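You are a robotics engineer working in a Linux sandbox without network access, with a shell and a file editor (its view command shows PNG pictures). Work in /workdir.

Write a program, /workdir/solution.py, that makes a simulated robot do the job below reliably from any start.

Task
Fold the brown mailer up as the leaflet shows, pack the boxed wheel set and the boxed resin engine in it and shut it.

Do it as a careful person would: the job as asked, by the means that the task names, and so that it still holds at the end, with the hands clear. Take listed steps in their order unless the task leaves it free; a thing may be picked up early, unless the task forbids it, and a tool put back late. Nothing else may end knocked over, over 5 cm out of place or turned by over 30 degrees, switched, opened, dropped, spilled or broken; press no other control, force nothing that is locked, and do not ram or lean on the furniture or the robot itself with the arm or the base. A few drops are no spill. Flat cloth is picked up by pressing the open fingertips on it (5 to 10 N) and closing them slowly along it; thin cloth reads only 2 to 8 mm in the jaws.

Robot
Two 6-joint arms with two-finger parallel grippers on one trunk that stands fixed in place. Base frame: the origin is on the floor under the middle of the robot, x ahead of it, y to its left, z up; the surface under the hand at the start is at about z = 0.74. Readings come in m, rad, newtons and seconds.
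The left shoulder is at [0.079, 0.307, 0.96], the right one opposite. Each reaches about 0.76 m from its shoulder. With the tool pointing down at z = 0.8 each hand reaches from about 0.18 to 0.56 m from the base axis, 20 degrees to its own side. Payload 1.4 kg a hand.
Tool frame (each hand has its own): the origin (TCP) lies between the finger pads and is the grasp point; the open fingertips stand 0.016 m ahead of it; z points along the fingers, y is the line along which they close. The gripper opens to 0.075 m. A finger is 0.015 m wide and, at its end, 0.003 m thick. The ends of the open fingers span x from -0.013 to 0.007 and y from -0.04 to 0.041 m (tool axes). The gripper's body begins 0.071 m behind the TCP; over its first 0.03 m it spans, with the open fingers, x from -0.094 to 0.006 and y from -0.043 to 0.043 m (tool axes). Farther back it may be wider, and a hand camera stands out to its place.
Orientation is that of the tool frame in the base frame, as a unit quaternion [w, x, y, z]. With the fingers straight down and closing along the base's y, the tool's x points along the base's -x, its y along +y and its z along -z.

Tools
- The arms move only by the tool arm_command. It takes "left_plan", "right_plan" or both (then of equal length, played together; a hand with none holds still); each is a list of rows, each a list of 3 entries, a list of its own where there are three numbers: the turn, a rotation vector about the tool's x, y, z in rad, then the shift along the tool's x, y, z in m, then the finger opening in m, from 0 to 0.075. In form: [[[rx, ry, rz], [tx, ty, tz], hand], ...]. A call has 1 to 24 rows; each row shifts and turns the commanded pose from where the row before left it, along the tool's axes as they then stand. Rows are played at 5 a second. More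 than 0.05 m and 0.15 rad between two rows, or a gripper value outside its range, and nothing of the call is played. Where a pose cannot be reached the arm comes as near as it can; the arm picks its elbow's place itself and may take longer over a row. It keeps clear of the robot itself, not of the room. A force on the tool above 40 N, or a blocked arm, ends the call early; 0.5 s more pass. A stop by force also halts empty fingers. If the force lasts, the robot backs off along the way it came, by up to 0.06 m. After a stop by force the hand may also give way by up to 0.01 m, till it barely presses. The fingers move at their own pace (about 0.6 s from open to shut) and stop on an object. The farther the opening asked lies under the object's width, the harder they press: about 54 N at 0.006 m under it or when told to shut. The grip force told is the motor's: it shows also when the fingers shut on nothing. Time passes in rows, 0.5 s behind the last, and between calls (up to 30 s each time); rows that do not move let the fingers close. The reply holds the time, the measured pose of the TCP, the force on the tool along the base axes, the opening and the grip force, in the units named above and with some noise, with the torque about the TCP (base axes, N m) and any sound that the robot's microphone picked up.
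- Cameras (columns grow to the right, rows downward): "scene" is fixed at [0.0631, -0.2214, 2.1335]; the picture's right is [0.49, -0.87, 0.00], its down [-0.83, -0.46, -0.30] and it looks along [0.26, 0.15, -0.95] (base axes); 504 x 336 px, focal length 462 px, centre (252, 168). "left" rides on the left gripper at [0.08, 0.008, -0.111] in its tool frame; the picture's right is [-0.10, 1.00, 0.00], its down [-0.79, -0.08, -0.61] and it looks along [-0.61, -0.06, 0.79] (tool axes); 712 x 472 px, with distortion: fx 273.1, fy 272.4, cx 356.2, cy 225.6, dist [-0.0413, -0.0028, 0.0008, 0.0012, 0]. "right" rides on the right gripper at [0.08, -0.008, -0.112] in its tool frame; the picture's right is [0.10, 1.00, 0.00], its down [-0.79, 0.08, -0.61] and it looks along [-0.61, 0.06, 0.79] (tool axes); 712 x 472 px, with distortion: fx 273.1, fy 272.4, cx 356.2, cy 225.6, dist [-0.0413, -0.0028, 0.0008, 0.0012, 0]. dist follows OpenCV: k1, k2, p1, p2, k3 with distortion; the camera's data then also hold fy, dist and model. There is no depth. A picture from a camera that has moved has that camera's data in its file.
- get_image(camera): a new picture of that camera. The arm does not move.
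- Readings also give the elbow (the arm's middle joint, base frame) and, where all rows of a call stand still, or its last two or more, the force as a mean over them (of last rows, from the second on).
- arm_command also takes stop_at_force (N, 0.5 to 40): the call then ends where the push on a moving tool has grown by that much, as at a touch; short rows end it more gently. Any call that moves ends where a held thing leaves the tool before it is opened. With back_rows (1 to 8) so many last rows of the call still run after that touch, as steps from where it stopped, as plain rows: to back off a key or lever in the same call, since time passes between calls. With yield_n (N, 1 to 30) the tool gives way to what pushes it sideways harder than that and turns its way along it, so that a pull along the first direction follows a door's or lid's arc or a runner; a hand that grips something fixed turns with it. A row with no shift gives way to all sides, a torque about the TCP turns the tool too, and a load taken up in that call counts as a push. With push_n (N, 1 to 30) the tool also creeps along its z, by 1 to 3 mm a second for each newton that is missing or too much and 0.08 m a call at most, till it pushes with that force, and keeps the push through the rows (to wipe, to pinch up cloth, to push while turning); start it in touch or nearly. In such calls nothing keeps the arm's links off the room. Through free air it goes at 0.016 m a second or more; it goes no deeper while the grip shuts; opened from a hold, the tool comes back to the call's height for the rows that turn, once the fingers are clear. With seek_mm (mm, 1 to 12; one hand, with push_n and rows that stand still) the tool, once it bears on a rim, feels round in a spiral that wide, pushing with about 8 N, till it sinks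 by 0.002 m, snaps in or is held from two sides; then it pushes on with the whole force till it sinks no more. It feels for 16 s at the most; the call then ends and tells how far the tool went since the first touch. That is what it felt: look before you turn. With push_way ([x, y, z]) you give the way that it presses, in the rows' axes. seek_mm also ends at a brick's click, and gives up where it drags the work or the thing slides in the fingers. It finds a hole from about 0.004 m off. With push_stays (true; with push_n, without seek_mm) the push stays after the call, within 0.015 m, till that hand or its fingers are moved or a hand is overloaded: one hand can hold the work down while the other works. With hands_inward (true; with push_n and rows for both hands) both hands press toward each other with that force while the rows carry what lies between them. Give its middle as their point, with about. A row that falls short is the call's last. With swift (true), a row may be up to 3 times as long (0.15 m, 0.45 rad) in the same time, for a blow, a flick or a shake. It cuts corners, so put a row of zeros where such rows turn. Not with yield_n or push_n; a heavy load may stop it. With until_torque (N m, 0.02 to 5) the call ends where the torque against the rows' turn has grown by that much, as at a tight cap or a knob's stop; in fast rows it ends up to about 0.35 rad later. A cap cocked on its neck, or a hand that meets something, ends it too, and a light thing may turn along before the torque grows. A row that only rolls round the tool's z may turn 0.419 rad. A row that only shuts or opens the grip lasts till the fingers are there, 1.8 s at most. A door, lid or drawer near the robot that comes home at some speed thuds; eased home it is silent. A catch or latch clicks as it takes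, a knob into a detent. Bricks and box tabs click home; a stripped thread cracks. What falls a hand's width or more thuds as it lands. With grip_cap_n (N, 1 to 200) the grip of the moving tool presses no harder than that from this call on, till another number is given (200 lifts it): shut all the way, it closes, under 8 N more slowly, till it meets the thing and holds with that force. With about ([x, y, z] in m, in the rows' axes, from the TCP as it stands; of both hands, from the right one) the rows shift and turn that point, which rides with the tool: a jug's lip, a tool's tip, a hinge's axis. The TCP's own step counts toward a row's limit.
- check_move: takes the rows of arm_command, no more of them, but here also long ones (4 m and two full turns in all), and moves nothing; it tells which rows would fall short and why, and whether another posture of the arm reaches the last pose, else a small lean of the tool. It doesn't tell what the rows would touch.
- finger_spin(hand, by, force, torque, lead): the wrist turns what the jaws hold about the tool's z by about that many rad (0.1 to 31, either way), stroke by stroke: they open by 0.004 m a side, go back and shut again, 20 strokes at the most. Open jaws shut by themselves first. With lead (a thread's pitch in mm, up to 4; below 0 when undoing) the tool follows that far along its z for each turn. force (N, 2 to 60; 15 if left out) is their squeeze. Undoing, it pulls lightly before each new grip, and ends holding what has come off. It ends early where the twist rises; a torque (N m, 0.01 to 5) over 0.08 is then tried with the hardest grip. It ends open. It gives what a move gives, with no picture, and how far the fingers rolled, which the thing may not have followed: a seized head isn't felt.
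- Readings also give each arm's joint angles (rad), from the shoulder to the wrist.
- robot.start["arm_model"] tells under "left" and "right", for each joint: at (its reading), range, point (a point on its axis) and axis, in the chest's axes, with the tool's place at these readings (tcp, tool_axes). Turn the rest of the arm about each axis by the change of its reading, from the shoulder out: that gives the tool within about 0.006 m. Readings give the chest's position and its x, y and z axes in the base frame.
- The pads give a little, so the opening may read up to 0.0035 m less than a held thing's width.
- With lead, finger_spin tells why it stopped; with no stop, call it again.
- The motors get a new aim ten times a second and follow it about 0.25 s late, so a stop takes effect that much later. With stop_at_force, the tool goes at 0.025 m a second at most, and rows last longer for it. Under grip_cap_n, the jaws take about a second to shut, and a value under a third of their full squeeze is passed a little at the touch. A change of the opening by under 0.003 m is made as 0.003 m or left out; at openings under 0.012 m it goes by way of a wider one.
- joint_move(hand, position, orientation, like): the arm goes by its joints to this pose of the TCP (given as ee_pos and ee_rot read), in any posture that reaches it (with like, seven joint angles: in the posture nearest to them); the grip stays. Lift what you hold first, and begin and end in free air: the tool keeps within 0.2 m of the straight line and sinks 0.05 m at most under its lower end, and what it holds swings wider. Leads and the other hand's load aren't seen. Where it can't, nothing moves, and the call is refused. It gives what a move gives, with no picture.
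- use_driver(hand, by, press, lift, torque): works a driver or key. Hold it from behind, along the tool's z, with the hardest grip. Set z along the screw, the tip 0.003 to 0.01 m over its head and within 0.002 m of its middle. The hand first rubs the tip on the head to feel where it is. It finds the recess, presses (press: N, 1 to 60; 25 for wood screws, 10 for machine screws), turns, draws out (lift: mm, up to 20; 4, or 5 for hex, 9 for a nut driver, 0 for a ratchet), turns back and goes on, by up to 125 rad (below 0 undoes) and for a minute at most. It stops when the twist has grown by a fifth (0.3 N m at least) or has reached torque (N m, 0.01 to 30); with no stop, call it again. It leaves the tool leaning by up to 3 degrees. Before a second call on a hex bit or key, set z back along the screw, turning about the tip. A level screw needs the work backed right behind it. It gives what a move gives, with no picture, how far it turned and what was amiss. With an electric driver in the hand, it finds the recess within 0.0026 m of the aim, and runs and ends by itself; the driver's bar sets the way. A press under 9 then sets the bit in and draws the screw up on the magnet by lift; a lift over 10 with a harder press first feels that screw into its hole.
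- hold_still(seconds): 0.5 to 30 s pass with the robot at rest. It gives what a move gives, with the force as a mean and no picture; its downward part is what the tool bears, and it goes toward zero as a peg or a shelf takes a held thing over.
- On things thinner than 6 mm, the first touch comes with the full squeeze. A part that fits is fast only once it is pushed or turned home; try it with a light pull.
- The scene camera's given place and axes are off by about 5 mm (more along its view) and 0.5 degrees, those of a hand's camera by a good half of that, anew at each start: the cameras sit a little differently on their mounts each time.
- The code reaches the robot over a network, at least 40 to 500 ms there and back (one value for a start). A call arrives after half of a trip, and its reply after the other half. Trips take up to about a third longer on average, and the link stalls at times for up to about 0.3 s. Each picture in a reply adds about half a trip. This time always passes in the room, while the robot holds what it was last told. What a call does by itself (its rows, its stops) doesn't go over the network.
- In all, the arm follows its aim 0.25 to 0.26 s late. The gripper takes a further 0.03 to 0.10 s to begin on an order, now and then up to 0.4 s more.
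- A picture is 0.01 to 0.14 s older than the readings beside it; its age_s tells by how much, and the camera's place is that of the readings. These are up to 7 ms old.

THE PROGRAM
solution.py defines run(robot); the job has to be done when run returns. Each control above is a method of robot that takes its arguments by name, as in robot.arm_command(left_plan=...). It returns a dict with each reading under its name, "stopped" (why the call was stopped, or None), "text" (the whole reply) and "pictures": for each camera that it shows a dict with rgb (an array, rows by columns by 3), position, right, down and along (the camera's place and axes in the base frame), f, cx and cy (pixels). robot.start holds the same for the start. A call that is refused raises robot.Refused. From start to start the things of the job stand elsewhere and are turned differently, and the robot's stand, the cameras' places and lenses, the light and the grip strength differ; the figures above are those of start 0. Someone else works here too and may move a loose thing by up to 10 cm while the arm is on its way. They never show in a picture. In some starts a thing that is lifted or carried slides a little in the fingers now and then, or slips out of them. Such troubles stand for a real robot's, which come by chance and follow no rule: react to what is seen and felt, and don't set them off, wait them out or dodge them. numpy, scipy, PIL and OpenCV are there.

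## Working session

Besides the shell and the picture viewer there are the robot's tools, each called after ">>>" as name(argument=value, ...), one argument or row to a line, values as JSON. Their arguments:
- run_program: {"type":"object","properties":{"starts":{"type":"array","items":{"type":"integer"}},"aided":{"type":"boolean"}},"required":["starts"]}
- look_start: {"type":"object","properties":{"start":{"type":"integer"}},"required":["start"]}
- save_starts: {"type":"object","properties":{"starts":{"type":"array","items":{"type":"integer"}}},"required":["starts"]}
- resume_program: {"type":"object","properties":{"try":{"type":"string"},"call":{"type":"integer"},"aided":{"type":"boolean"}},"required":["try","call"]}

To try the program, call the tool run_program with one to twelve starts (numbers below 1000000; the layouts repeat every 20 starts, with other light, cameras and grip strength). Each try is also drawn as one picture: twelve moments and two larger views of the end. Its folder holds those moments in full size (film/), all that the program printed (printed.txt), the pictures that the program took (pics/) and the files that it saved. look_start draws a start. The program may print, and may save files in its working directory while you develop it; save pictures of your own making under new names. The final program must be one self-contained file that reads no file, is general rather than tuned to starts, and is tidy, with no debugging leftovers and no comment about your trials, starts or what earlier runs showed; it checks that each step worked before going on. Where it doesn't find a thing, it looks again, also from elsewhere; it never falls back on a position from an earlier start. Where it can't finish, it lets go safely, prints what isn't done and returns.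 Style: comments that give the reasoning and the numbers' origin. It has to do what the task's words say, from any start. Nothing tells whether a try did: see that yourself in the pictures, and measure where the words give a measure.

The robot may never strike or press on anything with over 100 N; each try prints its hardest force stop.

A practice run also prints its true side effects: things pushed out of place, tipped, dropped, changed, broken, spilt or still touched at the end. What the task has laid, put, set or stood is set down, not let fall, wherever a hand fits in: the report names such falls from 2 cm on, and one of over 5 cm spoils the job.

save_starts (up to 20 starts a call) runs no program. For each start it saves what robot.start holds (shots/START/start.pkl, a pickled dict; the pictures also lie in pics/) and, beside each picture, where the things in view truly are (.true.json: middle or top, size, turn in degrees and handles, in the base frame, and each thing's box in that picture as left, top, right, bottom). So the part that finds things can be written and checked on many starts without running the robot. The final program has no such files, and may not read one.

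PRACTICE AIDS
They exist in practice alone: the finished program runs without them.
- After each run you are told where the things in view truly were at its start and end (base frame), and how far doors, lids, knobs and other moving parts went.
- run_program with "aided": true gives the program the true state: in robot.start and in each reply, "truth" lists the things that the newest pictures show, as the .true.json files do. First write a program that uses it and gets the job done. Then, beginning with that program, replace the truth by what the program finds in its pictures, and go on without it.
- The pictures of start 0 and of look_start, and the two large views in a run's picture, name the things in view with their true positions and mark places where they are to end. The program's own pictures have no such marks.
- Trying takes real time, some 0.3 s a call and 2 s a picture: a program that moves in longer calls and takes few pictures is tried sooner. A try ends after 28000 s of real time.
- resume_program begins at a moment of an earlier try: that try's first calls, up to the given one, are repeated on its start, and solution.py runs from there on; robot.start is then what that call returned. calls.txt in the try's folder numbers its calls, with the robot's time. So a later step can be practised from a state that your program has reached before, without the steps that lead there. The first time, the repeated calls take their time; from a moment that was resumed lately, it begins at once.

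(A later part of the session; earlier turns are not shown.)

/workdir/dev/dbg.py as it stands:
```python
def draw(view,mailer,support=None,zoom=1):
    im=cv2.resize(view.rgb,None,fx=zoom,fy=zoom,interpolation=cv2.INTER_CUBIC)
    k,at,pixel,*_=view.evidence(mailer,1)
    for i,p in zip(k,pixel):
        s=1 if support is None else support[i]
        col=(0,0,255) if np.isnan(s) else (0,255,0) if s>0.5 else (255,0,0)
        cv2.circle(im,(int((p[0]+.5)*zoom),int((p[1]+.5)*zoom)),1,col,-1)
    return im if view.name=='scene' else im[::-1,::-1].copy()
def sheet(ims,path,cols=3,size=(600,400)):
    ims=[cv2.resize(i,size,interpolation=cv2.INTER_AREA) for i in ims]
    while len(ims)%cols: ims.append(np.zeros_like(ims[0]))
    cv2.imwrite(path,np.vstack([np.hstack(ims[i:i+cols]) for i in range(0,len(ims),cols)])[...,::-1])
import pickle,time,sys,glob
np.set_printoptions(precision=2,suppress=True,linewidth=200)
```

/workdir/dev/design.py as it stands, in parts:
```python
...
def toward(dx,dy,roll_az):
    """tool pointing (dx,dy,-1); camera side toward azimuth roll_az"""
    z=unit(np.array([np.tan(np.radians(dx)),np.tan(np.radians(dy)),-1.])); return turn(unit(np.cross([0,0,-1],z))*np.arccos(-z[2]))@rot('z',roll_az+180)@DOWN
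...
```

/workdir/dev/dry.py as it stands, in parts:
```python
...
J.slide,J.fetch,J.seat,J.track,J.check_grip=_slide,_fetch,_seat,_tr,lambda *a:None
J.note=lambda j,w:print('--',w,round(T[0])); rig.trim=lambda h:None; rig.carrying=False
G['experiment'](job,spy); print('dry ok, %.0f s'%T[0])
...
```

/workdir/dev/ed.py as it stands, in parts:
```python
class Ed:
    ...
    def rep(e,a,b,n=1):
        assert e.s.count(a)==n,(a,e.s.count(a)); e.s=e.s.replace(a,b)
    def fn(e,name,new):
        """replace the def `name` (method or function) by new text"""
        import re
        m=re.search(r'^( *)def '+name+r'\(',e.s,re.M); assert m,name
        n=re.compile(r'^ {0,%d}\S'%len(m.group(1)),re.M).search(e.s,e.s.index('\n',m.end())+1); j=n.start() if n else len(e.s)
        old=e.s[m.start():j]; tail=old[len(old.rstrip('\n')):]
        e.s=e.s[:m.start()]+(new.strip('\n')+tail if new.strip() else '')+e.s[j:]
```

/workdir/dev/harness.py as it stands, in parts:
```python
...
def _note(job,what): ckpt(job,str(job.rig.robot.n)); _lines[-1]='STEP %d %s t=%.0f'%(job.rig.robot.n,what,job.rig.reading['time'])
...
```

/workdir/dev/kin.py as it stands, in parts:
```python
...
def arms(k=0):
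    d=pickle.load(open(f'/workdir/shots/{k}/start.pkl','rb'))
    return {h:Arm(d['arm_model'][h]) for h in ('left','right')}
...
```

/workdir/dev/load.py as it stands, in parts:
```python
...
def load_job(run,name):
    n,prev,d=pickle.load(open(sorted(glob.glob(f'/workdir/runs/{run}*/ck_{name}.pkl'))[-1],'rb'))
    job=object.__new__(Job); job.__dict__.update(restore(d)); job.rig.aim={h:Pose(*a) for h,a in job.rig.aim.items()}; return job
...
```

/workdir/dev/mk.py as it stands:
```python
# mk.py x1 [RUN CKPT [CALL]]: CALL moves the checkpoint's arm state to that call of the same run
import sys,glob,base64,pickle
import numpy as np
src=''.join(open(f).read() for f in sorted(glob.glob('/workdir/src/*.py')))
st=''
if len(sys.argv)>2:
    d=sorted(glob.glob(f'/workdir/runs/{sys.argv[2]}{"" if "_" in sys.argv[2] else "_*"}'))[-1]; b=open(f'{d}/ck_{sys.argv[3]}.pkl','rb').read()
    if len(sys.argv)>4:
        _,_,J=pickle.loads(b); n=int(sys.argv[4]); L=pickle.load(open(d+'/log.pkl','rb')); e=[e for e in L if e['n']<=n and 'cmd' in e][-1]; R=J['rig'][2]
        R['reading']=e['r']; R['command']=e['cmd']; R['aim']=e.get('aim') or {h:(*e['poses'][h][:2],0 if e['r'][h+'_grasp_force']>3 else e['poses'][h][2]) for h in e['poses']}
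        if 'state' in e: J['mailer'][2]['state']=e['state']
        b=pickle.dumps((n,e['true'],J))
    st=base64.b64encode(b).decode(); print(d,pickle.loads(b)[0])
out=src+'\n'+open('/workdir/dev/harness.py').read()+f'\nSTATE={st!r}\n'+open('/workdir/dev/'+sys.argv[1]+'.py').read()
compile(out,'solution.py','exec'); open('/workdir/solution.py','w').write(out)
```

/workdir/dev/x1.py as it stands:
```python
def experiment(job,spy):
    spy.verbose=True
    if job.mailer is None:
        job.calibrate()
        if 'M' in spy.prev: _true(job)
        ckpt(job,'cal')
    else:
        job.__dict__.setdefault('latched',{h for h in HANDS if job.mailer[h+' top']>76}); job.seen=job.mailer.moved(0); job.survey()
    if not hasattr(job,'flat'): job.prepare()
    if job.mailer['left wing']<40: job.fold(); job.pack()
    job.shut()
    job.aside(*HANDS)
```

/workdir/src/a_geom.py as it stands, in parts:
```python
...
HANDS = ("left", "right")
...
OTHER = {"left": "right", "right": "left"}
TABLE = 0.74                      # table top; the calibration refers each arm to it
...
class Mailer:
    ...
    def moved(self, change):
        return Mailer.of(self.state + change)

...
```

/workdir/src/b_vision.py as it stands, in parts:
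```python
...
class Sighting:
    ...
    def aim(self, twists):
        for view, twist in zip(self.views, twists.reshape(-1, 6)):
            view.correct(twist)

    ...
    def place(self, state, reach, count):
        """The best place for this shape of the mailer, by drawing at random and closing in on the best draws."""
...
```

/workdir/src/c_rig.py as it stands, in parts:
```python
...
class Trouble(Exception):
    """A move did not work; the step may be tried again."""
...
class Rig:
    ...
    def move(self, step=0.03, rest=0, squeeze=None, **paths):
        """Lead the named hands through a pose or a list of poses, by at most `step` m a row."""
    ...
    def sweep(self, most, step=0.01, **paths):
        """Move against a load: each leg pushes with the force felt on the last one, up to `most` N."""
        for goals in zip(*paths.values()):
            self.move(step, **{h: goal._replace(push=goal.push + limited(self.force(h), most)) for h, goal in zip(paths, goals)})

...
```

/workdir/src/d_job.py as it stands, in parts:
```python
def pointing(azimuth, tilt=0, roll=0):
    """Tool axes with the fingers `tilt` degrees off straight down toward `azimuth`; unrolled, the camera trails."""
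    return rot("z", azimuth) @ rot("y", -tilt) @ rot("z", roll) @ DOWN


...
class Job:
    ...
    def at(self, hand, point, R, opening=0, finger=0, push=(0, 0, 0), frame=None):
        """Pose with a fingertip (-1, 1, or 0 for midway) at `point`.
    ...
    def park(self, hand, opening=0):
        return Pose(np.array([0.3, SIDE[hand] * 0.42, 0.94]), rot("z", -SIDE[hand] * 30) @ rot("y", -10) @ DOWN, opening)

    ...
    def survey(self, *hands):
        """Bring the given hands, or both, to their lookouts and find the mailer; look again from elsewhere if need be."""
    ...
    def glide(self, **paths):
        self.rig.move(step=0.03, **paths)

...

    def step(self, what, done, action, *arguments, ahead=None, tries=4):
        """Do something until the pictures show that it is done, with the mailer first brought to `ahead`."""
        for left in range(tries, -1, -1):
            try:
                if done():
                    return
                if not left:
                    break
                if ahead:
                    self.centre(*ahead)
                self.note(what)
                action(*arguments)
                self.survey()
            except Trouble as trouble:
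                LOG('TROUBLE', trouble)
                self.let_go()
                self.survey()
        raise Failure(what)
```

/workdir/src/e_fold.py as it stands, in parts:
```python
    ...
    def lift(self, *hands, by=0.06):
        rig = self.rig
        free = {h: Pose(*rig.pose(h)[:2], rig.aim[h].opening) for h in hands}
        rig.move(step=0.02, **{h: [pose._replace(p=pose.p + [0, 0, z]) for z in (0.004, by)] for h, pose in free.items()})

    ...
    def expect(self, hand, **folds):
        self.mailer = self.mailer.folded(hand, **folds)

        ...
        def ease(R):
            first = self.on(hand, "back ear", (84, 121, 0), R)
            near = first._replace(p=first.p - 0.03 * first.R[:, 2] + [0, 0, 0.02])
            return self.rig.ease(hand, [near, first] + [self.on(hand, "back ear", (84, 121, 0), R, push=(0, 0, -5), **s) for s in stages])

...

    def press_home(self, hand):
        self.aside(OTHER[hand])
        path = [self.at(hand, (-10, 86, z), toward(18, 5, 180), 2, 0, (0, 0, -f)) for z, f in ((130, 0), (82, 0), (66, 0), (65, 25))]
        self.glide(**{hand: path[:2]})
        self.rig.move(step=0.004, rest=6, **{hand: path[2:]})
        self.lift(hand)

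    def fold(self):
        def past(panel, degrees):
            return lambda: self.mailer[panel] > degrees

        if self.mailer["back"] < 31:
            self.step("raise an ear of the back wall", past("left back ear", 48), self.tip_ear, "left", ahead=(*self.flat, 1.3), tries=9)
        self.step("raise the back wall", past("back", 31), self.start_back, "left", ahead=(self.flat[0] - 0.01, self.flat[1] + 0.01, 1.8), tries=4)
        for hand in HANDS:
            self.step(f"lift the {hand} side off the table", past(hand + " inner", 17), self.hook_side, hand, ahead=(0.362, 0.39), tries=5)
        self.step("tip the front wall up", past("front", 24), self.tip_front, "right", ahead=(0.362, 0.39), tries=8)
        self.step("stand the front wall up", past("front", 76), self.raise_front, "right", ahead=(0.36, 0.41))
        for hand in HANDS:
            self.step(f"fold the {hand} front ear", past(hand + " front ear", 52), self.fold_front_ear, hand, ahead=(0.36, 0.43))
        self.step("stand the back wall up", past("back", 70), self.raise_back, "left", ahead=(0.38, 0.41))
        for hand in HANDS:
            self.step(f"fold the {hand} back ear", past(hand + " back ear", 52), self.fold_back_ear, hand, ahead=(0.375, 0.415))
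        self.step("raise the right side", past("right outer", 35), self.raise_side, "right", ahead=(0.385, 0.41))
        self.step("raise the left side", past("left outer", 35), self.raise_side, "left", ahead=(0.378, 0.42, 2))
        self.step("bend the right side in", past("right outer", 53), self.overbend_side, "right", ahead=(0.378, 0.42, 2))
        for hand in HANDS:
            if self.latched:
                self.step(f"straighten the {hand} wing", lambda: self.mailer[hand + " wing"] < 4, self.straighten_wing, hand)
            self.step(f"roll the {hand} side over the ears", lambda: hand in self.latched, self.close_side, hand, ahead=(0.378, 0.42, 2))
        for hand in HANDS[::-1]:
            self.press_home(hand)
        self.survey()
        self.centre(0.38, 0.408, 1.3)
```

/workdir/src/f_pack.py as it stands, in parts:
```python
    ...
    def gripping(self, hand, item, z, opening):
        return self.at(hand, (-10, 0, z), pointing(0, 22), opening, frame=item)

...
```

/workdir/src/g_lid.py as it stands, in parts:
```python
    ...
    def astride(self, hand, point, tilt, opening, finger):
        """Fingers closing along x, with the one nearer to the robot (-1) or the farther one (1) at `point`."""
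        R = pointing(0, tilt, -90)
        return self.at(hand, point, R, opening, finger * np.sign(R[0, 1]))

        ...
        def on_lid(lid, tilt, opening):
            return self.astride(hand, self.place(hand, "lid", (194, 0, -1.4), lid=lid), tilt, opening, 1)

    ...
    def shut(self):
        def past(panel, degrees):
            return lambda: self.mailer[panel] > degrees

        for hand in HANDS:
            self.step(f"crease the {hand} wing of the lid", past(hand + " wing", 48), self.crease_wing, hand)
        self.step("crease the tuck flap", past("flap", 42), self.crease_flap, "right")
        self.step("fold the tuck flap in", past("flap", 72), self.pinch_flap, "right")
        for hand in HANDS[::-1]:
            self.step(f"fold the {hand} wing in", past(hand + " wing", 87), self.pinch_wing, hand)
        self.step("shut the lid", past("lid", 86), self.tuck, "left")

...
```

```bash
cd /workdir; cat src/f_pack.py; for s in 45 46 41; do echo == $s; awk '/STEP .* roll the right/{n++} /STEP .* (pack|bring|put)/{if(n)exit} n>=1' runs/095_start$s/log.txt | cut -c1-190 | grep -v " pic " | tail -17; done
```

```text
    def glimpses(self, hand):
        """The last pictures, then new ones from more and more places, starting on that hand's side."""
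        yield list(self.views.values())
        for x, y in ((0.46, 0.32), (0.33, 0.42)):
            for h in (hand, OTHER[hand]):
                self.hover(**{h: Pose(np.array([x, SIDE[h] * y, 0.91]), pointing(0, 30), 0)})
                yield [self.rig.look(h)]
            yield [self.rig.look("scene")]
        self.survey()
        yield list(self.views.values())

    def relative(self, item):
        """An item's place in the mailer's frame (mm), and the hand on its side."""
        x, y, _ = (item.origin - self.mailer.origin) @ self.mailer.axes / MM
        return x, y, "left" if y > 0 else "right"

    def inside(self, item):
        x, y, _ = self.relative(item)
        return bool(self.latched) and abs(x) < HALF_X and abs(y) < HALF_Y

    def locate(self, kind):
        """Find an item roughly in any picture, then exactly from above."""
        for views in self.glimpses(HANDS[ITEMS.index(kind)]):
            item, share = max((find_item(view, kind, self.mailer) for view in views), key=lambda found: found[1])
            if share > 0.2 and not self.inside(item):
                hand = self.relative(item)[2]
                self.hover(**{hand: self.at(hand, (-15, 0, 110), pointing(0, 35 if item.origin[0] > 0.54 else 25), frame=item._replace(yaw=0))})
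                item, share = find_item(self.rig.look(hand), kind, self.mailer)
            if share > 0.3:
                self.item = item
                return item
        raise Failure(f"find the {kind.name}")

    def confirm(self, hand, item):
        """Look once more just before touching an item, since it may have been moved meanwhile."""
        now, share = find_item(self.rig.look(hand), item, self.mailer)
        LOG('  confirm', share, now and (now.origin - item.origin) / MM)
        if share < 0.3 or np.linalg.norm(now.origin - item.origin) > 0.012:
            raise Trouble(f"the {item.name} is no longer there")
        return now._replace(yaw=now.yaw + np.pi * round((item.yaw - now.yaw) / np.pi))

    def room(self, point):
        """Distance on the table from a point to the mailer as seen from above."""
        return np.linalg.norm((self.mailer.marks()[0] - point)[:, :2], axis=1).min()

    def slide(self):
        """Bear on the item and slide it to a free place beside the work, where a hand can take it whichever way it lies."""
        rig, item = self.rig, self.item
        hand = self.relative(item)[2]
        places = [np.array([x, SIDE[hand] * 0.345, TABLE]) for x in np.arange(0.45, 0.54, 0.01)]
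        goal = max(places, key=lambda place: min(self.room(place), 0.08))
        corner = np.array([item.origin[0], *goal[1:]])

        def pose(place, z, force=0):
            return self.at(hand, (0, 0, z), pointing(0, tilt), 20, 0, (0, 0, -force), item._replace(origin=place, yaw=0))

        for tilt in range(20, 51, 5):
            if rig.ease(hand, [pose(place, z) for place in (item.origin, corner) for z in (20, 80)]) > 20:
                break
        top = item.size[2] - 2
        self.hover(**{hand: [pose(item.origin, z) for z in (90, top + 14)]})
        item = self.confirm(hand, item)
        rig.move(step=0.005, rest=1, **{hand: [pose(item.origin, top, force) for force in (0, 5)]})
        for place in (corner, goal):
            self.shove(**{hand: pose(place, top, 5)})
        self.lift(hand, by=0.08)

    def make_room(self):
        """The hands work up to 0.27 m to either side, so the items have to lie farther out."""
        for kind in ITEMS:
            self.step(f"move the {kind.name} out of the way", lambda: abs(self.locate(kind).origin[1]) > 0.315, self.slide, tries=5)

    def gripping(self, hand, item, z, opening):
        return self.at(hand, (-10, 0, z), pointing(0, 22), opening, frame=item)

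    def fetch(self):
        """Take the item by its long sides and set it down in its half of the box."""
        rig, item = self.rig, self.item
        _, y, hand = self.relative(item)

        def ease(way):
            return rig.ease(hand, [self.gripping(hand, way, z, 75) for z in (4, 60)])

        def over(x, y, z, opening=0):
            return self.at(hand, (x, y, z), pointing(0, 22), opening)

        item = max(item, item._replace(yaw=item.yaw + np.pi), key=ease)
        if ease(item) < 15 or abs(y) < 280:
            return self.slide()
        self.hover(**{hand: [self.gripping(hand, item, z, 75) for z in (110, 35)]})
        item = self.confirm(hand, item)
        rig.move(step=0.008, rest=1, **{hand: self.gripping(hand, item, 4, 75)})
        rig.move(step=0.015, rest=7, squeeze=12, **{hand: self.gripping(hand, item, 4, 0)})
        if abs(rig.pose(hand).opening / MM - item.size[1]) > 5:
            raise Trouble(f"the fingers missed the {item.name}")
        rig.carrying = True
        self.glide(**{hand: [self.gripping(hand, item, 18, 0), over(0, 280, 18), over(-25, 190, 18)]})
        self.survey(OTHER[hand])
        self.glide(**{hand: [over(-25, 165, 18), over(-25, 150, 88), over(-20, 34, 88), over(-8, 34, 78)]})
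        # The item may have slid in the fingers; the box is only 2 cm longer inside than the longer one.
        held, share = find_item(rig.look(hand), item, self.mailer, 74)
        x = -8 - np.clip(self.relative(held)[0] - 2, -15, 15) if share > 0.4 else -8
        LOG('  held', share, x)
        rig.move(step=0.01, **{hand: [over(x, 34, 78), over(x, 34, 12)]})
        rig.carrying = False
        rig.move(step=0.004, rest=1, **{hand: over(x, 34, 4)})
        rig.move(step=0.015, rest=3, **{hand: over(x, 34, 4, item.size[1] + 8)})
        rig.move(step=0.015, squeeze=200, **{hand: over(x, 34, 110, item.size[1] + 8)})

    def pack(self):
        for kind in ITEMS:
            self.step(f"pack the {kind.name}", lambda: self.inside(self.locate(kind)), self.fetch, tries=8)
== 45
394  R -30,91,117 F0.1,0.3,-0.5 ri=95 
395  L -5,-72,16|-5,-64,7 F0.4,-1.4,-1.0 g12/0 M=(401,-6,0,-3,0) ri=96 rt=84 L=-1 
396  L -3,22,160|-3,30,151 F-0.3,-0.0,-0.4 g12/0  
397  L -49,210,241 F0.4,-0.5,-0.7 R -49,211,239 F-0.3,-0.1,0.7  
  M (401, -6, 0, -3, 0) F=89 B=90 lfe=90 lbe=90 lo=90 lt=80 li=99 lw=-12 rfe=90 rbe=90 ro=90 rt=84 ri=96
400  L -117,423,182 F-0.1,-0.2,0.8  
401  R -12,86,83 F0.0,-0.0,-0.4 g2/0 M=(402,-7,1,-3,1) rw=-1 L=-2 
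402  R -16,89,59 F-0.6,0.1,-22.6 g2/0 M=(402,-7,1,-3,0) rt=92 ri=89 
403  R -15,89,119 F-0.3,-0.3,-0.1 g2/0 M=(402,-7,0,-3,0) rt=90 L=-1 
404  R -77,416,182 F-0.1,0.1,1.0  
405  L -12,86,82 F-0.1,0.0,0.1 g2/0 M=(402,-7,1,-3,0) L=-2 
406  L -17,88,60 F-0.3,0.1,-23.1 g2/1 M=(403,-6,0,-3,0) lt=81 
407  L -16,87,122 F0.2,-0.1,-1.0 g2/0 lt=80 
408  L -49,210,242 F0.4,-0.2,-0.9 R -52,210,240 F0.2,-0.1,-0.6  
  M (403, -6, 0, -3, 0) F=89 B=90 lfe=90 lbe=90 lo=90 lt=80 li=99 lw=-12 rfe=90 rbe=90 ro=90 rt=90 ri=89
411  L 19,350,111 F0.2,-0.1,-0.2  
  item wheel (453, 344, 0, 27, 0)
== 46
389  R -28,87,117 F0.0,0.2,-0.2  
390  L -2,-75,14|-2,-67,6 F-0.6,1.6,1.7 g12/0 M=(399,-7,0,0,0) rt=94 rw=-1 L=-2 
391  L -2,20,159|-1,28,150 F-0.4,1.2,1.1 g12/0  
392  L -51,209,242 F0.0,-0.6,-0.7 R -51,212,239 F0.3,-0.3,-0.2  
  M (399, -7, 0, 0, 0) F=89 B=90 lfe=90 lbe=90 lo=90 lt=81 li=99 lw=-12 rfe=90 rbe=90 ro=90 rt=94 ri=86
395  L -106,430,181 F-0.1,-0.4,1.8  
396  R -12,83,84 F0.3,-0.0,-1.1 g2/0 M=(399,-7,1,0,1) lt=80 
397  R -14,85,61 F-0.2,0.2,-23.7 g2/2 M=(400,-7,0,0,0) 
398  R -13,87,122 F-0.3,-0.1,0.0 g2/0  
399  R -104,412,183 F-0.0,0.1,0.1  
400  L -11,84,82 F0.4,-0.1,-0.4 g2/0 M=(400,-7,1,0,1) 
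401  L -61,112,4 F-0.4,-0.4,2.2 g2/0 M=(385,29,1,0,0) li=92 lt=87 B=89 L=-6 
402  L -60,111,62 F0.1,0.1,0.9 g2/0 M=(383,29,2,1,1) L=-2 
403  L -50,211,244 F0.8,-1.0,-2.2 R -48,211,242 F0.0,-0.2,-0.9 M=(383,29,0,1,0) L=-1 
  M (383, 29, 0, 1, 0) F=89 B=89 lfe=90 lbe=90 lo=90 lt=87 li=92 lw=-12 rfe=90 rbe=90 ro=90 rt=94 ri=86|s0.78
406  L -51,210,241 F0.5,-0.5,-0.8 R -49,212,241 F0.3,-0.2,-0.6  
  M (383, 29, 0, 1, 0) F=89 B=89 lfe=90 lbe=90 lo=90 lt=87 li=92 lw=-12 rfe=90 rbe=90 ro=90 rt=94 ri=86
== 41
397  R -33,86,117 F0.1,0.2,-0.4  
398  L -5,-75,15|-5,-67,7 F0.2,0.0,-0.0 g12/0 rt=88 L=-1 
399  L -3,19,160|-3,27,151 F-0.7,1.5,1.1 g12/0  
400  L -50,211,240 F0.2,-0.3,-0.2 R -50,210,239 F-0.3,0.0,0.4  
  M (399, -6, 0, 2, 0) F=89 B=90 lfe=90 lbe=90 lo=90 lt=94 li=86 lw=-13 rfe=90 rbe=90 ro=90 rt=88 ri=91
403  L -84,432,184 F0.1,-0.1,-0.0  
404  R -11,86,81 F-0.2,0.1,0.5 g2/0 M=(399,-6,1,2,0) rw=-1 
405  R -15,87,59 F-0.4,0.2,-22.7 g2/1 M=(400,-6,0,2,0) rt=94 ri=86 L=-2 
406  R -16,87,121 F0.5,-0.2,-1.1 g2/0 rt=93 
407  R -113,412,182 F-0.1,-0.2,0.9  
408  L -11,86,81 F0.2,0.1,0.1 g2/0  
409  L -15,87,60 F-0.5,0.2,-23.0 g2/2 lt=95 
410  L -16,88,121 F-0.2,0.1,-0.4 g2/0 lt=94 
411  L -51,211,241 F0.3,-0.3,-1.0 R -50,210,242 F0.5,-0.6,-1.1  
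  M (400, -6, 0, 2, 0) F=89 B=90 lfe=90 lbe=90 lo=90 lt=94 li=86 lw=-13 rfe=90 rbe=90 ro=90 rt=93 ri=86
414  L 45,342,107 F-0.9,0.1,2.3  
  item wheel (450, 342, 0, 59, 0)
```

```bash
cd /workdir; grep -n "def cloud" -B14 -A10 dev/design.py | cut -c1-220 | head -50; cat dev/load.py; cat > /tmp/t.py <<'E'
exec(open('/workdir/dev/load.py').read())
job=load_job('095_start40','515')
for h in HANDS:
  for cam in (90,110,250,270):
    print(h,cam,[(dx,round(job.rig.ease(h,[job.at(h,(0,85,z),toward(dx,0.01,cam),2,0,(0,0,-f)) for z,f in ((130,0),(66,0),(65,25))]))) for dx in (0,5,10,15,20)])
print(np.degrees(job.rig.arms['left'].limits))
E
python3 /tmp/t.py
```

```text
33-        for i,n in enumerate(NAMES):
34-            L=(GRID[i]@Rs[i].T+ts[i]*1000-o)@P.R; d=(L@h.equations[:,:3].T+h.equations[:,3]).max(1)-1.4; k=d.argmin(); best=(d[k],name,16-L[k,2])
35-            A=(W-ts[i]*1000)@Rs[i]; e=np.maximum((A@BOUNDS[i][:,:3].T+BOUNDS[i][:,3]*1000).max(1),np.abs(A[:,2])-1.4); k=e.argmin()
36-            out[SH[n]]=min(out.get(SH[n],(99,)),best,(e[k],name,16-hp[k,2]))
37-    return {k:v for k,v in out.items() if v[0]<lim}
38-Q0={h:np.array([0,0.2,1.6,1.3,1.57,0]) for h in HANDS}
39-def reach(h,P,q=None):
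40-    best=None
41-    for q0 in([q] if q is not None else [])+[Q0[h]]:
42-        q1,miss=arms[h].inverse(P.p,P.R,q0); q1,miss=arms[h].inverse(P.p,P.R,q1)
43-        if best is None or miss<best[1]-1e-4: best=(q1,miss)
44-        if miss<1e-3: break
45-    q1,miss=best; lim=arms[h].limits; mg=np.degrees(np.minimum(q1-lim[:,0],lim[:,1]-q1))
46-    return q1,(mg.min() if miss<1e-3 else -miss*1000),mg.argmin()
47:def cloud(h,P,q):
48-    pts=[(hp[::3]+[0,s*P.opening*500,0])@P.R.T+P.p*1000 for (_,s,_),hp in zip(PIECES,HP)]
49-    p,R,PP,A=arms[h].forward(q); w=p+R@[-0.044,0,-0.167]; j4=PP[3]+A[3]*((w-PP[3])@A[3]); el=PP[2]+A[2]*((w-PP[2])@A[2])
50-    S=np.array([w+A[4]*0.06,j4]+[j4+(el-j4)*s for s in(.25,.5)])*1000; pts=np.vstack(pts)
51-    return np.vstack([pts,S]),np.r_[np.zeros(len(pts)),42,45,35,35]
52-def report(tag='',lim=8,**poses):
53-    s=str(tag); C={}
54-    for h,P in poses.items():
55-        q,mg,j=reach(h,P); C[h]=c,r=cloud(h,P,q)
56-        bd=(np.hypot(np.maximum(c[:,0]-150,0),np.maximum(c[:,2]-880,0))-r).min()
57-        s+=' |%s j%d:%.0f'%(h[0].upper(),j+1,mg)+(' body%.0f'%bd if bd<25 else '')+' '+' '.join('%s:%.0f(%s@%.0f)'%(k,*v) for k,v in clear(P,lim=lim).items())
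import glob,pickle,sys
exec(''.join(open(f).read() for f in sorted(glob.glob('/workdir/src/*.py'))))
STATE=''
exec(open('/workdir/dev/harness.py').read()); exec(open('/workdir/dev/dbg.py').read())
def load_job(run,name):
    n,prev,d=pickle.load(open(sorted(glob.glob(f'/workdir/runs/{run}*/ck_{name}.pkl'))[-1],'rb'))
    job=object.__new__(Job); job.__dict__.update(restore(d)); job.rig.aim={h:Pose(*a) for h,a in job.rig.aim.items()}; return job
def load_log(run): return pickle.load(open(sorted(glob.glob(f'/workdir/runs/{run}*/log.pkl'))[-1],'rb'))
def view_of(job,e):
    h=e['cam']; job.rig.reading=e['reading']; job.rig.calibration.x=e['x']
    v=View(h,e['pic']) if h=='scene' else View(h,e['pic'],job.rig.joints(h),read_pose(e['reading'],h),e['reading'][h+'_grip_width'])
    v.correct(job.rig.calibration.basis(v)[0]@e['x']); return v
def load_set(name): return load_job(name,'cal'),pickle.load(open(f'/workdir/data/{name}.pkl','rb'))
def as_mailer(s): return Mailer(0,0,0).moved(s)
left 90 [(0, 20), (5, 26), (10, 32), (15, 38), (20, 43)]
left 110 [(0, 18), (5, 25), (10, 31), (15, 37), (20, 43)]
left 250 [(0, 18), (5, 17), (10, 16), (15, 16), (20, 15)]
left 270 [(0, -9), (5, -12), (10, -14), (15, -16), (20, -18)]
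right 90 [(0, 21), (5, 27), (10, 34), (15, 40), (20, 41)]
right 110 [(0, 19), (5, 26), (10, 32), (15, 38), (20, 44)]
right 250 [(0, 20), (5, 19), (10, 18), (15, 17), (20, 17)]
right 270 [(0, -5), (5, -7), (10, -10), (15, -12), (20, -13)]
[[-148.  173.]
 [ -88.  118.]
 [   2.  175.]
 [ -88.   88.]
 [   2.  178.]
 [-118.  118.]]
```

```bash
cd /workdir; sed -n 1,27p dev/design.py | cut -c1-260 | grep -n "PIECES\|finger\|F=\|HP" ; grep -h "click" runs/09[345]_*/log.txt | cut -c1-150 | sed 's/{.*//' | awk '{print}' | head -30 | sed -E 's/M=\([^)]*\)//; s/ F[-0-9.,]+ / /'
```

```text
14:PIECES=[]
16:    PIECES+=[('f%+d'%s,s,_blk(-4,7,0,3*s,16)+_blk(-45,7,0,16*s,-30)),('u%+d'%s,s,_blk(-45,7,0,16*s,-30)+_blk(-88,7,0,23*s,-58)+_blk(-88,7,0,23*s,-71))]
17:PIECES+=[('palm',0,_blk(-94,6,-43,43,-71)+_blk(-94,6,-43,43,-98)),('cyl',0,_cyl(-44,32,-98,-215)),('cam',0,_blk(70,105,-22,22,-102)+_blk(70,105,-22,22,-138)),('rod',0,_blk(-15,80,-12,12,-118)+_blk(-15,80,-12,12,-130))]
18:HULLS=[ConvexHull(np.array(p[2],float)) for p in PIECES]
22:HP=[np.unique(_edgepts(h).round(2),axis=0) for h in HULLS]
388  L -32,86,59 li=100 lt=80 
373  L -32,90,58 li=99 lt=82 L=-2 rbe=86 
336  L -31,92,60 li=100 lt=80 F=87 L=-2 
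365  R -30,92,58 ri=86 rt=95 F=89 
356  L -30,91,60 li=100 lt=81 L=-2 
346  L -31,90,59 li=98 lt=82 ro=46 
364  L -32,88,59 li=98 lt=82 rfe=83 
393  R -29,87,59 ri=98 rt=83 F=89 B=89 
368  L -32,90,60 li=99 lt=82 
346  L -30,89,60 li=86 lt=95 
375  R -33,89,58 ri=98 rt=82 
334  L -30,88,59 li=98 lt=82 
374  L -31,90,60 li=99 lt=82 L=-2 
346  L -30,91,60 li=97 lt=83 F=87 rfe=83 
374  R -30,88,59 ri=98 rt=83 F=89 
368  L -32,89,56 li=97 lt=84 F=84 rfe=80 
395  R -32,87,59 ri=98 rt=82 F=89 
377  R -5,-85,25|-5,-65,2 g30/0 li=100 lt=80 rfe=80 
405  R -30,88,59 ri=97 rt=83 F=89 
362  R -4,-85,23|-5,-65,1 g30/0 li=100 lt=80 
391  R -32,88,59 ri=99 rt=81 F=89 
365  L -32,88,59 li=100 lt=80 
392  R -30,89,59 ri=99 rt=82 F=89 
360  L -32,88,58 li=100 lt=81 F=87 rfe=83 
387  R -29,87,59 ri=86 rt=94 F=89 L=-3 
371  L -30,89,59 li=99 lt=81 F=87 B=90 L=-2 rfe=83 
399  R -33,89,58 ri=98 rt=82 F=89 
376  L -31,93,60 li=100 lt=80 L=-2 
403  R -29,89,61 ri=99 rt=82 F=89 
```

```bash
cd /workdir; cat dev/ed.py; cat > /tmp/e.py <<'E'
exec(open('/workdir/dev/ed.py').read())
with Ed('g_') as e:
    e.fn('tuck','''    def on_lid(self, hand, lid, tilt, opening, force=0):
        pose = self.astride(hand, self.place(hand, "lid", (191, 0, -1.4), lid=lid), tilt, opening, 1)
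        return pose._replace(push=np.array([0.0, 0, -force]))

    def lower_lid(self, hand):
        rig = self.rig

        def corner(lid, flap, tilt, wider=0, up=0, y=0):
            tip = self.place(hand, "flap", (265, y, -1.4), lid=lid, flap=flap)
            edge, hinge = (self.place(hand, "lid", (x, y, -1.4), lid=lid) - tip for x in (229, 119))
            _, across, along = pointing(0, tilt, -90).T
            other = edge + (hinge - edge) * (edge @ along) / ((edge - hinge) @ along)
            return self.astride(hand, tip + [0, 0, up], tilt, min(75, max(abs(other @ across), abs(edge @ across)) + wider), -1)

        def stages(*folds):
            # The far finger closes on the lid only once the lid leans so far that this finger is well below the fold.
            return [corner(lid, flap, tilt, np.interp(lid, (15, 32), (20, 0))) for lid, flap, tilt in folds]

        lid, flap = self.mailer["lid"], self.mailer["flap"]
        self.glide(**{hand: [corner(lid, flap, 25, 30, 35, y) for y in (200, 0)], OTHER[hand]: self.park(OTHER[hand])})
        first = stages((lid + 2, flap + 6, 18), (lid + 5, 100, 14), (lid + 9, 115, 12))
        rig.move(step=0.006, **{hand: [corner(lid, flap + 2, 22, 25)] + first})
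        folds = (15, 116, 12), (22, 116, 12), (30, 114, 12), (39, 113, 12), (45, 110, 14)
        rig.sweep(5, 0.006, **{hand: stages(*(fold for fold in folds if fold[0] > lid + 11))})
        rig.move(step=0.006, rest=6, **{hand: [self.on_lid(hand, 59, 12, 66, 3), self.on_lid(hand, 63, 12, 66, 4)]})
        self.expect(hand, lid=36, flap=flap)
        self.lift(hand, by=0.085)

    def tuck(self, hand):
        rig = self.rig
        rest, flap = self.mailer["lid"], self.mailer["flap"]

        def wedge(lid, flap, wider=0, least=2, up=0, y=0):
            near = self.place(hand, "flap", (268, y, -1.4), lid=lid, flap=flap)
            ahead, _, higher = self.place(hand, "lid", (189, y, -1.4), lid=lid) - near
            tilt, opening = max(least, np.degrees(np.arctan2(higher, ahead))), min(75, np.hypot(ahead, higher) + wider)
            pose = self.astride(hand, near + [0, 0, up], tilt, opening, -1)
            return pose._replace(push=np.array([0, 0, -np.clip((lid - rest) / 9, 0, 4)]), contact=pose.contact * [1, 0, 1])

        self.glide(**{hand: [wedge(rest, flap, 20, 18, 45, y) for y in (200, 0)], OTHER[hand]: self.park(OTHER[hand])})
        lid = max(48, rest + 4)
        rig.move(step=0.006, rest=1, **{hand: [wedge(rest, flap, 12, 10), wedge(lid, flap + 2, 4)]})
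        rig.move(step=0.003, rest=2, **{hand: [wedge(lid, 100), wedge(lid + 1, 115), wedge(lid + 2, 126)]})
        rig.move(step=0.005, **{hand: wedge(60, 126)})
        rig.move(step=0.005, **{hand: wedge(69, 122)})
        self.expect(hand, lid=69, flap=118)
        self.survey(OTHER[hand])
        if self.mailer["flap"] < 96 or self.mailer["lid"] < 63:
            raise Trouble("the flap has missed the box")
        rig.sweep(8, 0.006, **{hand: [self.on_lid(hand, *a) for a in ((73, 12, 45), (76, 10, 65), (83, 10, 65), (90, 10, 65))]})
        rig.move(step=0.005, rest=10, **{hand: self.on_lid(hand, 90, 10, 65, 16)})
        self.expect(hand, lid=90, flap=90)
        self.lift(hand, by=0.1)
''')
    e.rep('self.pinch_flap, "right")','self.pinch_flap, "right", due=True)')
    e.rep('self.pinch_wing, hand)','self.pinch_wing, hand, due=True)')
    e.rep('''        self.step("shut the lid", past("lid", 86), self.tuck, "left")''','''        self.step("lower the lid", past("lid", 27), self.lower_lid, "left")
        self.step("shut the lid", past("lid", 86), self.tuck, "left", tries=5)''')
with Ed('d_') as e:
    e.rep('ahead=None, tries=4):','ahead=None, tries=4, due=False):')
    e.rep('                if done():','                if not due and done():')
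    e.rep('''                action(*arguments)
''','''                action(*arguments)
                due = False
''')
with Ed('e_') as e:
    e.fn('press_home','''    def press_home(self, hand):
        def ridge(x, y, z, force=0):
            return self.at(hand, (x, y, z), toward(8, 6, 90), 2, 0, (0, 0, -force))

        self.glide(**{hand: ridge(-20, 100, 130), OTHER[hand]: self.park(OTHER[hand])})
        for x, y in ((-20, 90), (5, 87.5)):
            self.glide(**{hand: ridge(x, y, 80)})
            self.rig.move(step=0.004, rest=6, **{hand: [ridge(x, y, 66), ridge(x, y, 65, 25)]})
            self.rig.move(step=0.01, **{hand: [ridge(x, y, 66), ridge(x, y, 80)]})
        self.lift(hand)
''')
    e.rep('''            self.press_home(hand)
        self.survey()
''','''            self.step(f"press the {hand} tabs home", lambda: hand in self.latched, self.press_home, hand, due=True)
''')
    e.rep('past("front", 76)','past("front", 70)')
    e.rep('self.overbend_side, "right", ahead=(0.378, 0.42, 2))','self.overbend_side, "right", ahead=(0.378, 0.42, 2), due=True)')
with Ed('f_') as e:
    e.rep('''        def over(x, y, z, opening=0):
            return self.at(hand, (x, y, z), pointing(0, 22), opening)

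''','')
    e.rep('''        rig.carrying = True
''','''        try:
            self.stow(hand, item)
        except (Trouble, Failure):
            if rig.carrying and rig.pose(hand).opening > 0.03:
                # It is still in the hand: put it back rather than let it fall.
                rig.carrying, rig.aim[hand] = False, rig.pose(hand)._replace(opening=0)
                high = rig.aim[hand]._replace(p=np.append(rig.aim[hand].p[:2], TABLE + 0.11))
                self.glide(**{hand: [high] + [self.gripping(hand, item, z, 0) for z in (95, 18, 4)]})
            raise

    def stow(self, hand, item):
        rig = self.rig

        def over(x, y, z, opening=0):
            return self.at(hand, (x, y, z), pointing(0, 22), opening)

        rig.carrying = True
''')
s=open('/workdir/dev/harness.py').read()
s+='''
_step0=Job.step
def _step(job,what,*a,**k):
    if getattr(job,'resuming',False): k['due']=False
    return _step0(job,what,*a,**k)
def _note2(job,what): job.resuming=False; _note(job,what)
Job.step=_step; Job.note=_note2
'''
open('/workdir/dev/harness.py','w').write(s)
s=open('/workdir/dev/x1.py').read().replace("job.seen=job.mailer.moved(0);","job.resuming=True; job.seen=job.mailer.moved(0);")
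open('/workdir/dev/x1.py','w').write(s)
s=open('/workdir/dev/dry.py').read().replace("J.note=lambda j,w:print('--',w,round(T[0]))","J.note=lambda j,w:(print('--',w,round(T[0])),setattr(j,'resuming',False))")
open('/workdir/dev/dry.py','w').write(s)
E
python3 /tmp/e.py && python3 dev/mk.py x1 095_start40 cal && python3 dev/dry.py | grep -v "lift<\|free_box\|^--\|^tilt" | cut -c1-200
```

```text
class Ed:
    def __init__(e,name):
        import glob; e.p=glob.glob(f'/workdir/src/{name}*.py')[0]; e.s=open(e.p).read()
    def __enter__(e): return e
    def __exit__(e,t,*a):
        if t is None: open(e.p,'w').write(e.s)
    def rep(e,a,b,n=1):
        assert e.s.count(a)==n,(a,e.s.count(a)); e.s=e.s.replace(a,b)
    def fn(e,name,new):
        """replace the def `name` (method or function) by new text"""
        import re
        m=re.search(r'^( *)def '+name+r'\(',e.s,re.M); assert m,name
        n=re.compile(r'^ {0,%d}\S'%len(m.group(1)),re.M).search(e.s,e.s.index('\n',m.end())+1); j=n.start() if n else len(e.s)
        old=e.s[m.start():j]; tail=old[len(old.rstrip('\n')):]
        e.s=e.s[:m.start()]+(new.strip('\n')+tail if new.strip() else '')+e.s[j:]
/workdir/runs/095_start40 37
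PATH left lfe:1(u+1@66 row11/12) glide<press<anchor
PATH right rfe:-4(f-1@13 row2/12) ro:-5(f-1@28 row3/12) rt:-7(f-1@35 row3/12) ri:-13(palm@99 row2/12) overbend_side<_step
PATH right ri:-2(f-1@41 row8/9) glide<take<erect
PATH left table:-1(f+1@0 row2/3) fetch<_fetch<_step
PATH left T:2(palm@85 row8/9) glide<stow<fetch
PATH left T:2(palm@83 row5/8) stow<fetch<_fetch
PATH right table:-1(f+1@0 row2/3) fetch<_fetch<_step
PATH right T:2(palm@85 row8/9) glide<stow<fetch
PATH right T:2(palm@83 row5/8) stow<fetch<_fetch
body 99 gap 99 (6, 'l6') glide<pinch_wing<_step 
dry ok, 1086 s
```

```bash
cd /workdir; python3 dev/mk.py x1 095_start40 515 && NEAR=1 python3 dev/dry.py | cut -c1-160; python3 dev/mk.py x1
```

```text
/workdir/runs/095_start40 515
-- lower the lid 1
near l:T:-1(f+1@46) sweep<lower_lid<_step
near l:T:-10(u+1@60) sweep<lower_lid<_step
near l:T:-3(u+1@65) sweep<lower_lid<_step
PATH left L:-7(f+1@30 row2/7) T:-7(f+1@30 row2/7) lift<lower_lid<_step
-- shut the lid 24
near l:L:-3(f+1@44) l:T:-4(f-1@43) tuck<_step
near l:L:4(u+1@51) l:T:-1(u+1@51) tuck<_step
near l:T:-1(u+1@60) tuck<_step
PATH left L:-0(f+1@15 row2/10) lift<tuck<_step
dry ok, 58 s
```

>>> run_program(
  starts=[43,47,49,50,51,52,53,55,56,57,58,59],
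  aided=true,
)

```text
start 43: the program ran to its end; ended at 1362 s after 571 calls; force stops 0; side effects: none; picture: runs/096_start43/film.png
truly, at the start (base frame, m): brown mailer middle [0.384, -0.044, 0.741], turned -118.0 degrees; boxed wheel set middle [0.58, 0.222, 0.749], turned -167.0 degrees; brown mailer inside top [0.387, -0.046, 0.743], turned -118.0 degrees; boxed resin engine middle [0.573, -0.329, 0.749], turned 27.0 degrees; brown mailer right inner wall middle [0.293, -0.216, 0.741], turned to 0.0 degrees (shut 90.0, open 0.0); brown mailer right wall top middle [0.309, -0.186, 0.741], turned to 0.0 degrees (shut 90.0, open 0.0); brown mailer right back ear middle [0.407, -0.186, 0.741], turned to 0.0 degrees (shut 90.0, open 0.0); brown mailer right outer wall middle [0.325, -0.155, 0.741], turned to -0.0 degrees (shut 90.0, open 0.0); brown mailer right lid wing middle [0.489, -0.219, 0.741], turned to 0.0 degrees (shut 90.0, open 0.0); brown mailer left front ear middle [0.361, 0.098, 0.741], turned to -0.0 degrees (shut 90.0, open 0.0); brown mailer right front ear middle [0.253, -0.106, 0.741], turned to -0.0 degrees (shut 90.0, open 0.0)
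truly, at the end (base frame, m): brown mailer right wall top middle [0.393, -0.094, 0.804], turned to 93.3 degrees (shut 90.0, open 0.0); brown mailer left wall top middle [0.39, 0.087, 0.804], turned to 93.4 degrees (shut 90.0, open 0.0); brown mailer right outer wall middle [0.393, -0.097, 0.773], turned to 89.6 degrees (shut 90.0, open 0.0); brown mailer right inner wall middle [0.393, -0.09, 0.773], turned to 86.0 degrees (shut 90.0, open 0.0); brown mailer left outer wall middle [0.39, 0.09, 0.773], turned to 89.6 degrees (shut 90.0, open 0.0); brown mailer left inner wall middle [0.39, 0.083, 0.773], turned to 86.0 degrees (shut 90.0, open 0.0); brown mailer left lid wing middle [0.391, 0.078, 0.779], turned to 92.8 degrees (shut 90.0, open 0.0); folded blue t-shirt middle [0.61, 0.653, 0.771], turned -89.0 degrees; folded blue t-shirt middle [0.613, 0.657, 0.75], turned -91.0 degrees; brown mailer lid middle [0.392, -0.003, 0.802], turned to 91.2 degrees (shut 90.0, open 0.0); brown mailer front wall middle [0.335, -0.004, 0.773], turned to 89.2 degrees (shut 90.0, open 0.0)
truly, parts that move: brown mailer right inner wall turns from 90 (shut) to 0 (open) degrees: 0 at the start, 0 to 137.1 on the way, 86 at the end; brown mailer right wall top turns from 90 (shut) to 0 (open) degrees: 0 at the start, -1.4 to 94.6 on the way, 93.3 at the end; brown mailer right back ear turns from 90 (shut) to 0 (open) degrees: 0 at the start, -4.9 to 143.8 on the way, 89.5 at the end; brown mailer right outer wall turns from 90 (shut) to 0 (open) degrees: -0 at the start, -0.2 to 110 on the way, 89.6 at the end; brown mailer right lid wing turns from 90 (shut) to 0 (open) degrees: 0 at the start, -1.5 to 163.8 on the way, 93.7 at the end; brown mailer left front ear turns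 from 90 (shut) to 0 (open) degrees: -0 at the start, -5.1 to 115.8 on the way, 89.5 at the end; brown mailer right front ear turns from 90 (shut) to 0 (open) degrees: -0 at the start, -5.1 to 148.3 on the way, 89.5 at the end; brown mailer left inner wall turns from 90 (shut) to 0 (open) degrees: 0 at the start, 0 to 133 on the way, 86 at the end

start 47: the program ran to its end; ended at 1347 s after 595 calls; force stops 0; side effects: none; picture: runs/096_start47/film.png
truly, at the start (base frame, m): brown mailer middle [0.302, 0.084, 0.741], turned -103.0 degrees; boxed wheel set middle [0.571, 0.209, 0.749], turned -21.0 degrees; brown mailer inside top [0.306, 0.083, 0.743], turned -103.0 degrees; boxed resin engine middle [0.51, -0.314, 0.749], turned -120.0 degrees; brown mailer right inner wall middle [0.258, -0.105, 0.741], turned to 0.0 degrees (shut 90.0, open 0.0); brown mailer right wall top middle [0.266, -0.072, 0.741], turned to 0.0 degrees (shut 90.0, open 0.0); brown mailer right back ear middle [0.36, -0.048, 0.741], turned to 0.0 degrees (shut 90.0, open 0.0); brown mailer right outer wall middle [0.274, -0.038, 0.741], turned to -0.0 degrees (shut 90.0, open 0.0); brown mailer right lid wing middle [0.448, -0.058, 0.741], turned to 0.0 degrees (shut 90.0, open 0.0); brown mailer right front ear middle [0.192, -0.008, 0.741], turned to -0.0 degrees (shut 90.0, open 0.0); brown mailer back wall middle [0.388, 0.064, 0.741], turned to -0.0 degrees (shut 90.0, open 0.0); brown mailer lid middle [0.472, 0.044, 0.741], turned to -0.0 degrees (shut 90.0, open 0.0); brown mailer front wall middle [0.217, 0.104, 0.741], turned to -0.0 degrees (shut 90.0, open 0.0); brown mailer left inner wall middle [0.346, 0.273, 0.741], turned to 0.0 degrees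 (shut 90.0, open 0.0); brown mailer tuck flap middle [0.553, 0.026, 0.741], turned to -0.0 degrees (shut 90.0, open 0.0); folded blue t-shirt middle [0.56, 0.703, 0.771], turned -89.0 degrees
truly, at the end (base frame, m): brown mailer right wall top middle [0.402, -0.092, 0.804], turned to 93.4 degrees (shut 90.0, open 0.0); brown mailer left wall top middle [0.4, 0.088, 0.804], turned to 93.5 degrees (shut 90.0, open 0.0); brown mailer right outer wall middle [0.402, -0.095, 0.773], turned to 89.6 degrees (shut 90.0, open 0.0); brown mailer left outer wall middle [0.4, 0.092, 0.773], turned to 89.6 degrees (shut 90.0, open 0.0); brown mailer right inner wall middle [0.402, -0.088, 0.773], turned to 85.9 degrees (shut 90.0, open 0.0); brown mailer left inner wall middle [0.4, 0.085, 0.773], turned to 85.8 degrees (shut 90.0, open 0.0); brown mailer left lid wing middle [0.401, 0.079, 0.779], turned to 93.6 degrees (shut 90.0, open 0.0); folded blue t-shirt middle [0.56, 0.703, 0.771], turned -89.0 degrees; folded blue t-shirt middle [0.563, 0.707, 0.75], turned -91.0 degrees; brown mailer lid middle [0.401, -0.002, 0.802], turned to 91.2 degrees (shut 90.0, open 0.0)
truly, parts that move: brown mailer right inner wall turns from 90 (shut) to 0 (open) degrees: 0 at the start, -0.1 to 140.1 on the way, 85.9 at the end; brown mailer right wall top turns from 90 (shut) to 0 (open) degrees: 0 at the start, -1.3 to 94.9 on the way, 93.4 at the end; brown mailer right back ear turns from 90 (shut) to 0 (open) degrees: 0 at the start, -4.7 to 141.8 on the way, 89.5 at the end; brown mailer right outer wall turns from 90 (shut) to 0 (open) degrees: -0 at the start, -1 to 109.7 on the way, 89.6 at the end; brown mailer right lid wing turns from 90 (shut) to 0 (open) degrees: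 0 at the start, -1.5 to 164 on the way, 92.7 at the end; brown mailer right front ear turns from 90 (shut) to 0 (open) degrees: -0 at the start, -7.4 to 146.3 on the way, 89.5 at the end; brown mailer back wall turns from 90 (shut) to 0 (open) degrees: -0 at the start, -0 to 92.5 on the way, 91.2 at the end; brown mailer lid turns from 90 (shut) to 0 (open) degrees: -0 at the start, -12.5 to 91.2 on the way, 91.2 at the end

start 49: the program ran to its end; ended at 1248 s after 577 calls; force stops 0; side effects: none; picture: runs/096_start49/film.png
truly, at the start (base frame, m): brown mailer middle [0.282, 0.094, 0.741], turned -76.0 degrees; boxed wheel set middle [0.381, 0.3, 0.749], turned 38.0 degrees; brown mailer inside top [0.286, 0.095, 0.743], turned -76.0 degrees; boxed resin engine middle [0.423, -0.276, 0.749], turned 128.0 degrees; brown mailer right wall top middle [0.319, -0.061, 0.741], turned to 0.0 degrees (shut 90.0, open 0.0); brown mailer right outer wall middle [0.311, -0.028, 0.741], turned to -0.0 degrees (shut 90.0, open 0.0); brown mailer right front ear middle [0.224, -0.038, 0.741], turned to -0.0 degrees (shut 90.0, open 0.0); brown mailer right inner wall middle [0.327, -0.095, 0.741], turned to 0.0 degrees (shut 90.0, open 0.0); brown mailer right back ear middle [0.393, 0.002, 0.741], turned to 0.0 degrees (shut 90.0, open 0.0); brown mailer front wall middle [0.196, 0.073, 0.741], turned to 0.0 degrees (shut 90.0, open 0.0); brown mailer back wall middle [0.367, 0.115, 0.741], turned to -0.0 degrees (shut 90.0, open 0.0); brown mailer right lid wing middle [0.476, 0.033, 0.741], turned to 0.0 degrees (shut 90.0, open 0.0); brown mailer left inner wall middle [0.236, 0.283, 0.741], turned to 0.0 degrees (shut 90.0, open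 0.0); brown mailer left front ear middle [0.17, 0.185, 0.741], turned to -0.0 degrees (shut 90.0, open 0.0); brown mailer lid middle [0.451, 0.135, 0.741], turned to -0.0 degrees (shut 90.0, open 0.0); brown mailer left wall top middle [0.244, 0.249, 0.741], turned to 0.0 degrees (shut 90.0, open 0.0)
truly, at the end (base frame, m): brown mailer right wall top middle [0.365, -0.104, 0.804], turned to 93.4 degrees (shut 90.0, open 0.0); brown mailer right outer wall middle [0.364, -0.107, 0.773], turned to 89.6 degrees (shut 90.0, open 0.0); folded blue t-shirt middle [0.46, 0.703, 0.771], turned -89.0 degrees; brown mailer left wall top middle [0.372, 0.077, 0.804], turned to 93.4 degrees (shut 90.0, open 0.0); brown mailer right inner wall middle [0.365, -0.1, 0.773], turned to 86.0 degrees (shut 90.0, open 0.0); brown mailer left outer wall middle [0.373, 0.08, 0.773], turned to 89.6 degrees (shut 90.0, open 0.0); folded blue t-shirt middle [0.463, 0.707, 0.75], turned -91.0 degrees; brown mailer left inner wall middle [0.372, 0.073, 0.773], turned to 85.9 degrees (shut 90.0, open 0.0); brown mailer left lid wing middle [0.373, 0.067, 0.779], turned to 93.2 degrees (shut 90.0, open 0.0); brown mailer lid middle [0.369, -0.013, 0.802], turned to 91.2 degrees (shut 90.0, open 0.0); brown mailer front wall middle [0.312, -0.011, 0.773], turned to 89.2 degrees (shut 90.0, open 0.0)
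truly, parts that move: brown mailer right wall top turns from 90 (shut) to 0 (open) degrees: 0 at the start, -1.9 to 94.8 on the way, 93.4 at the end; brown mailer right outer wall turns from 90 (shut) to 0 (open) degrees: -0 at the start, -1.2 to 109.9 on the way, 89.6 at the end; brown mailer right front ear turns from 90 (shut) to 0 (open) degrees: -0 at the start, -3.6 to 146.9 on the way, 89.5 at the end; brown mailer right inner wall turns from 90 (shut) to 0 (open) degrees: 0 at the start, 0 to 138.9 on the way, 86 at the end; brown mailer right back ear turns from 90 (shut) to 0 (open) degrees: 0 at the start, -5.1 to 142.9 on the way, 89.5 at the end; brown mailer front wall turns from 90 (shut) to 0 (open) degrees: 0 at the start, 0 to 136.4 on the way, 89.2 at the end; brown mailer back wall turns from 90 (shut) to 0 (open) degrees: -0 at the start, -0 to 94.7 on the way, 91.2 at the end; brown mailer right lid wing turns from 90 (shut) to 0 (open) degrees: 0 at the start, -1 to 164.8 on the way, 94 at the end

start 50: the program ran to its end; ended at 1355 s after 584 calls; force stops 0; side effects: none; picture: runs/096_start50/film.png
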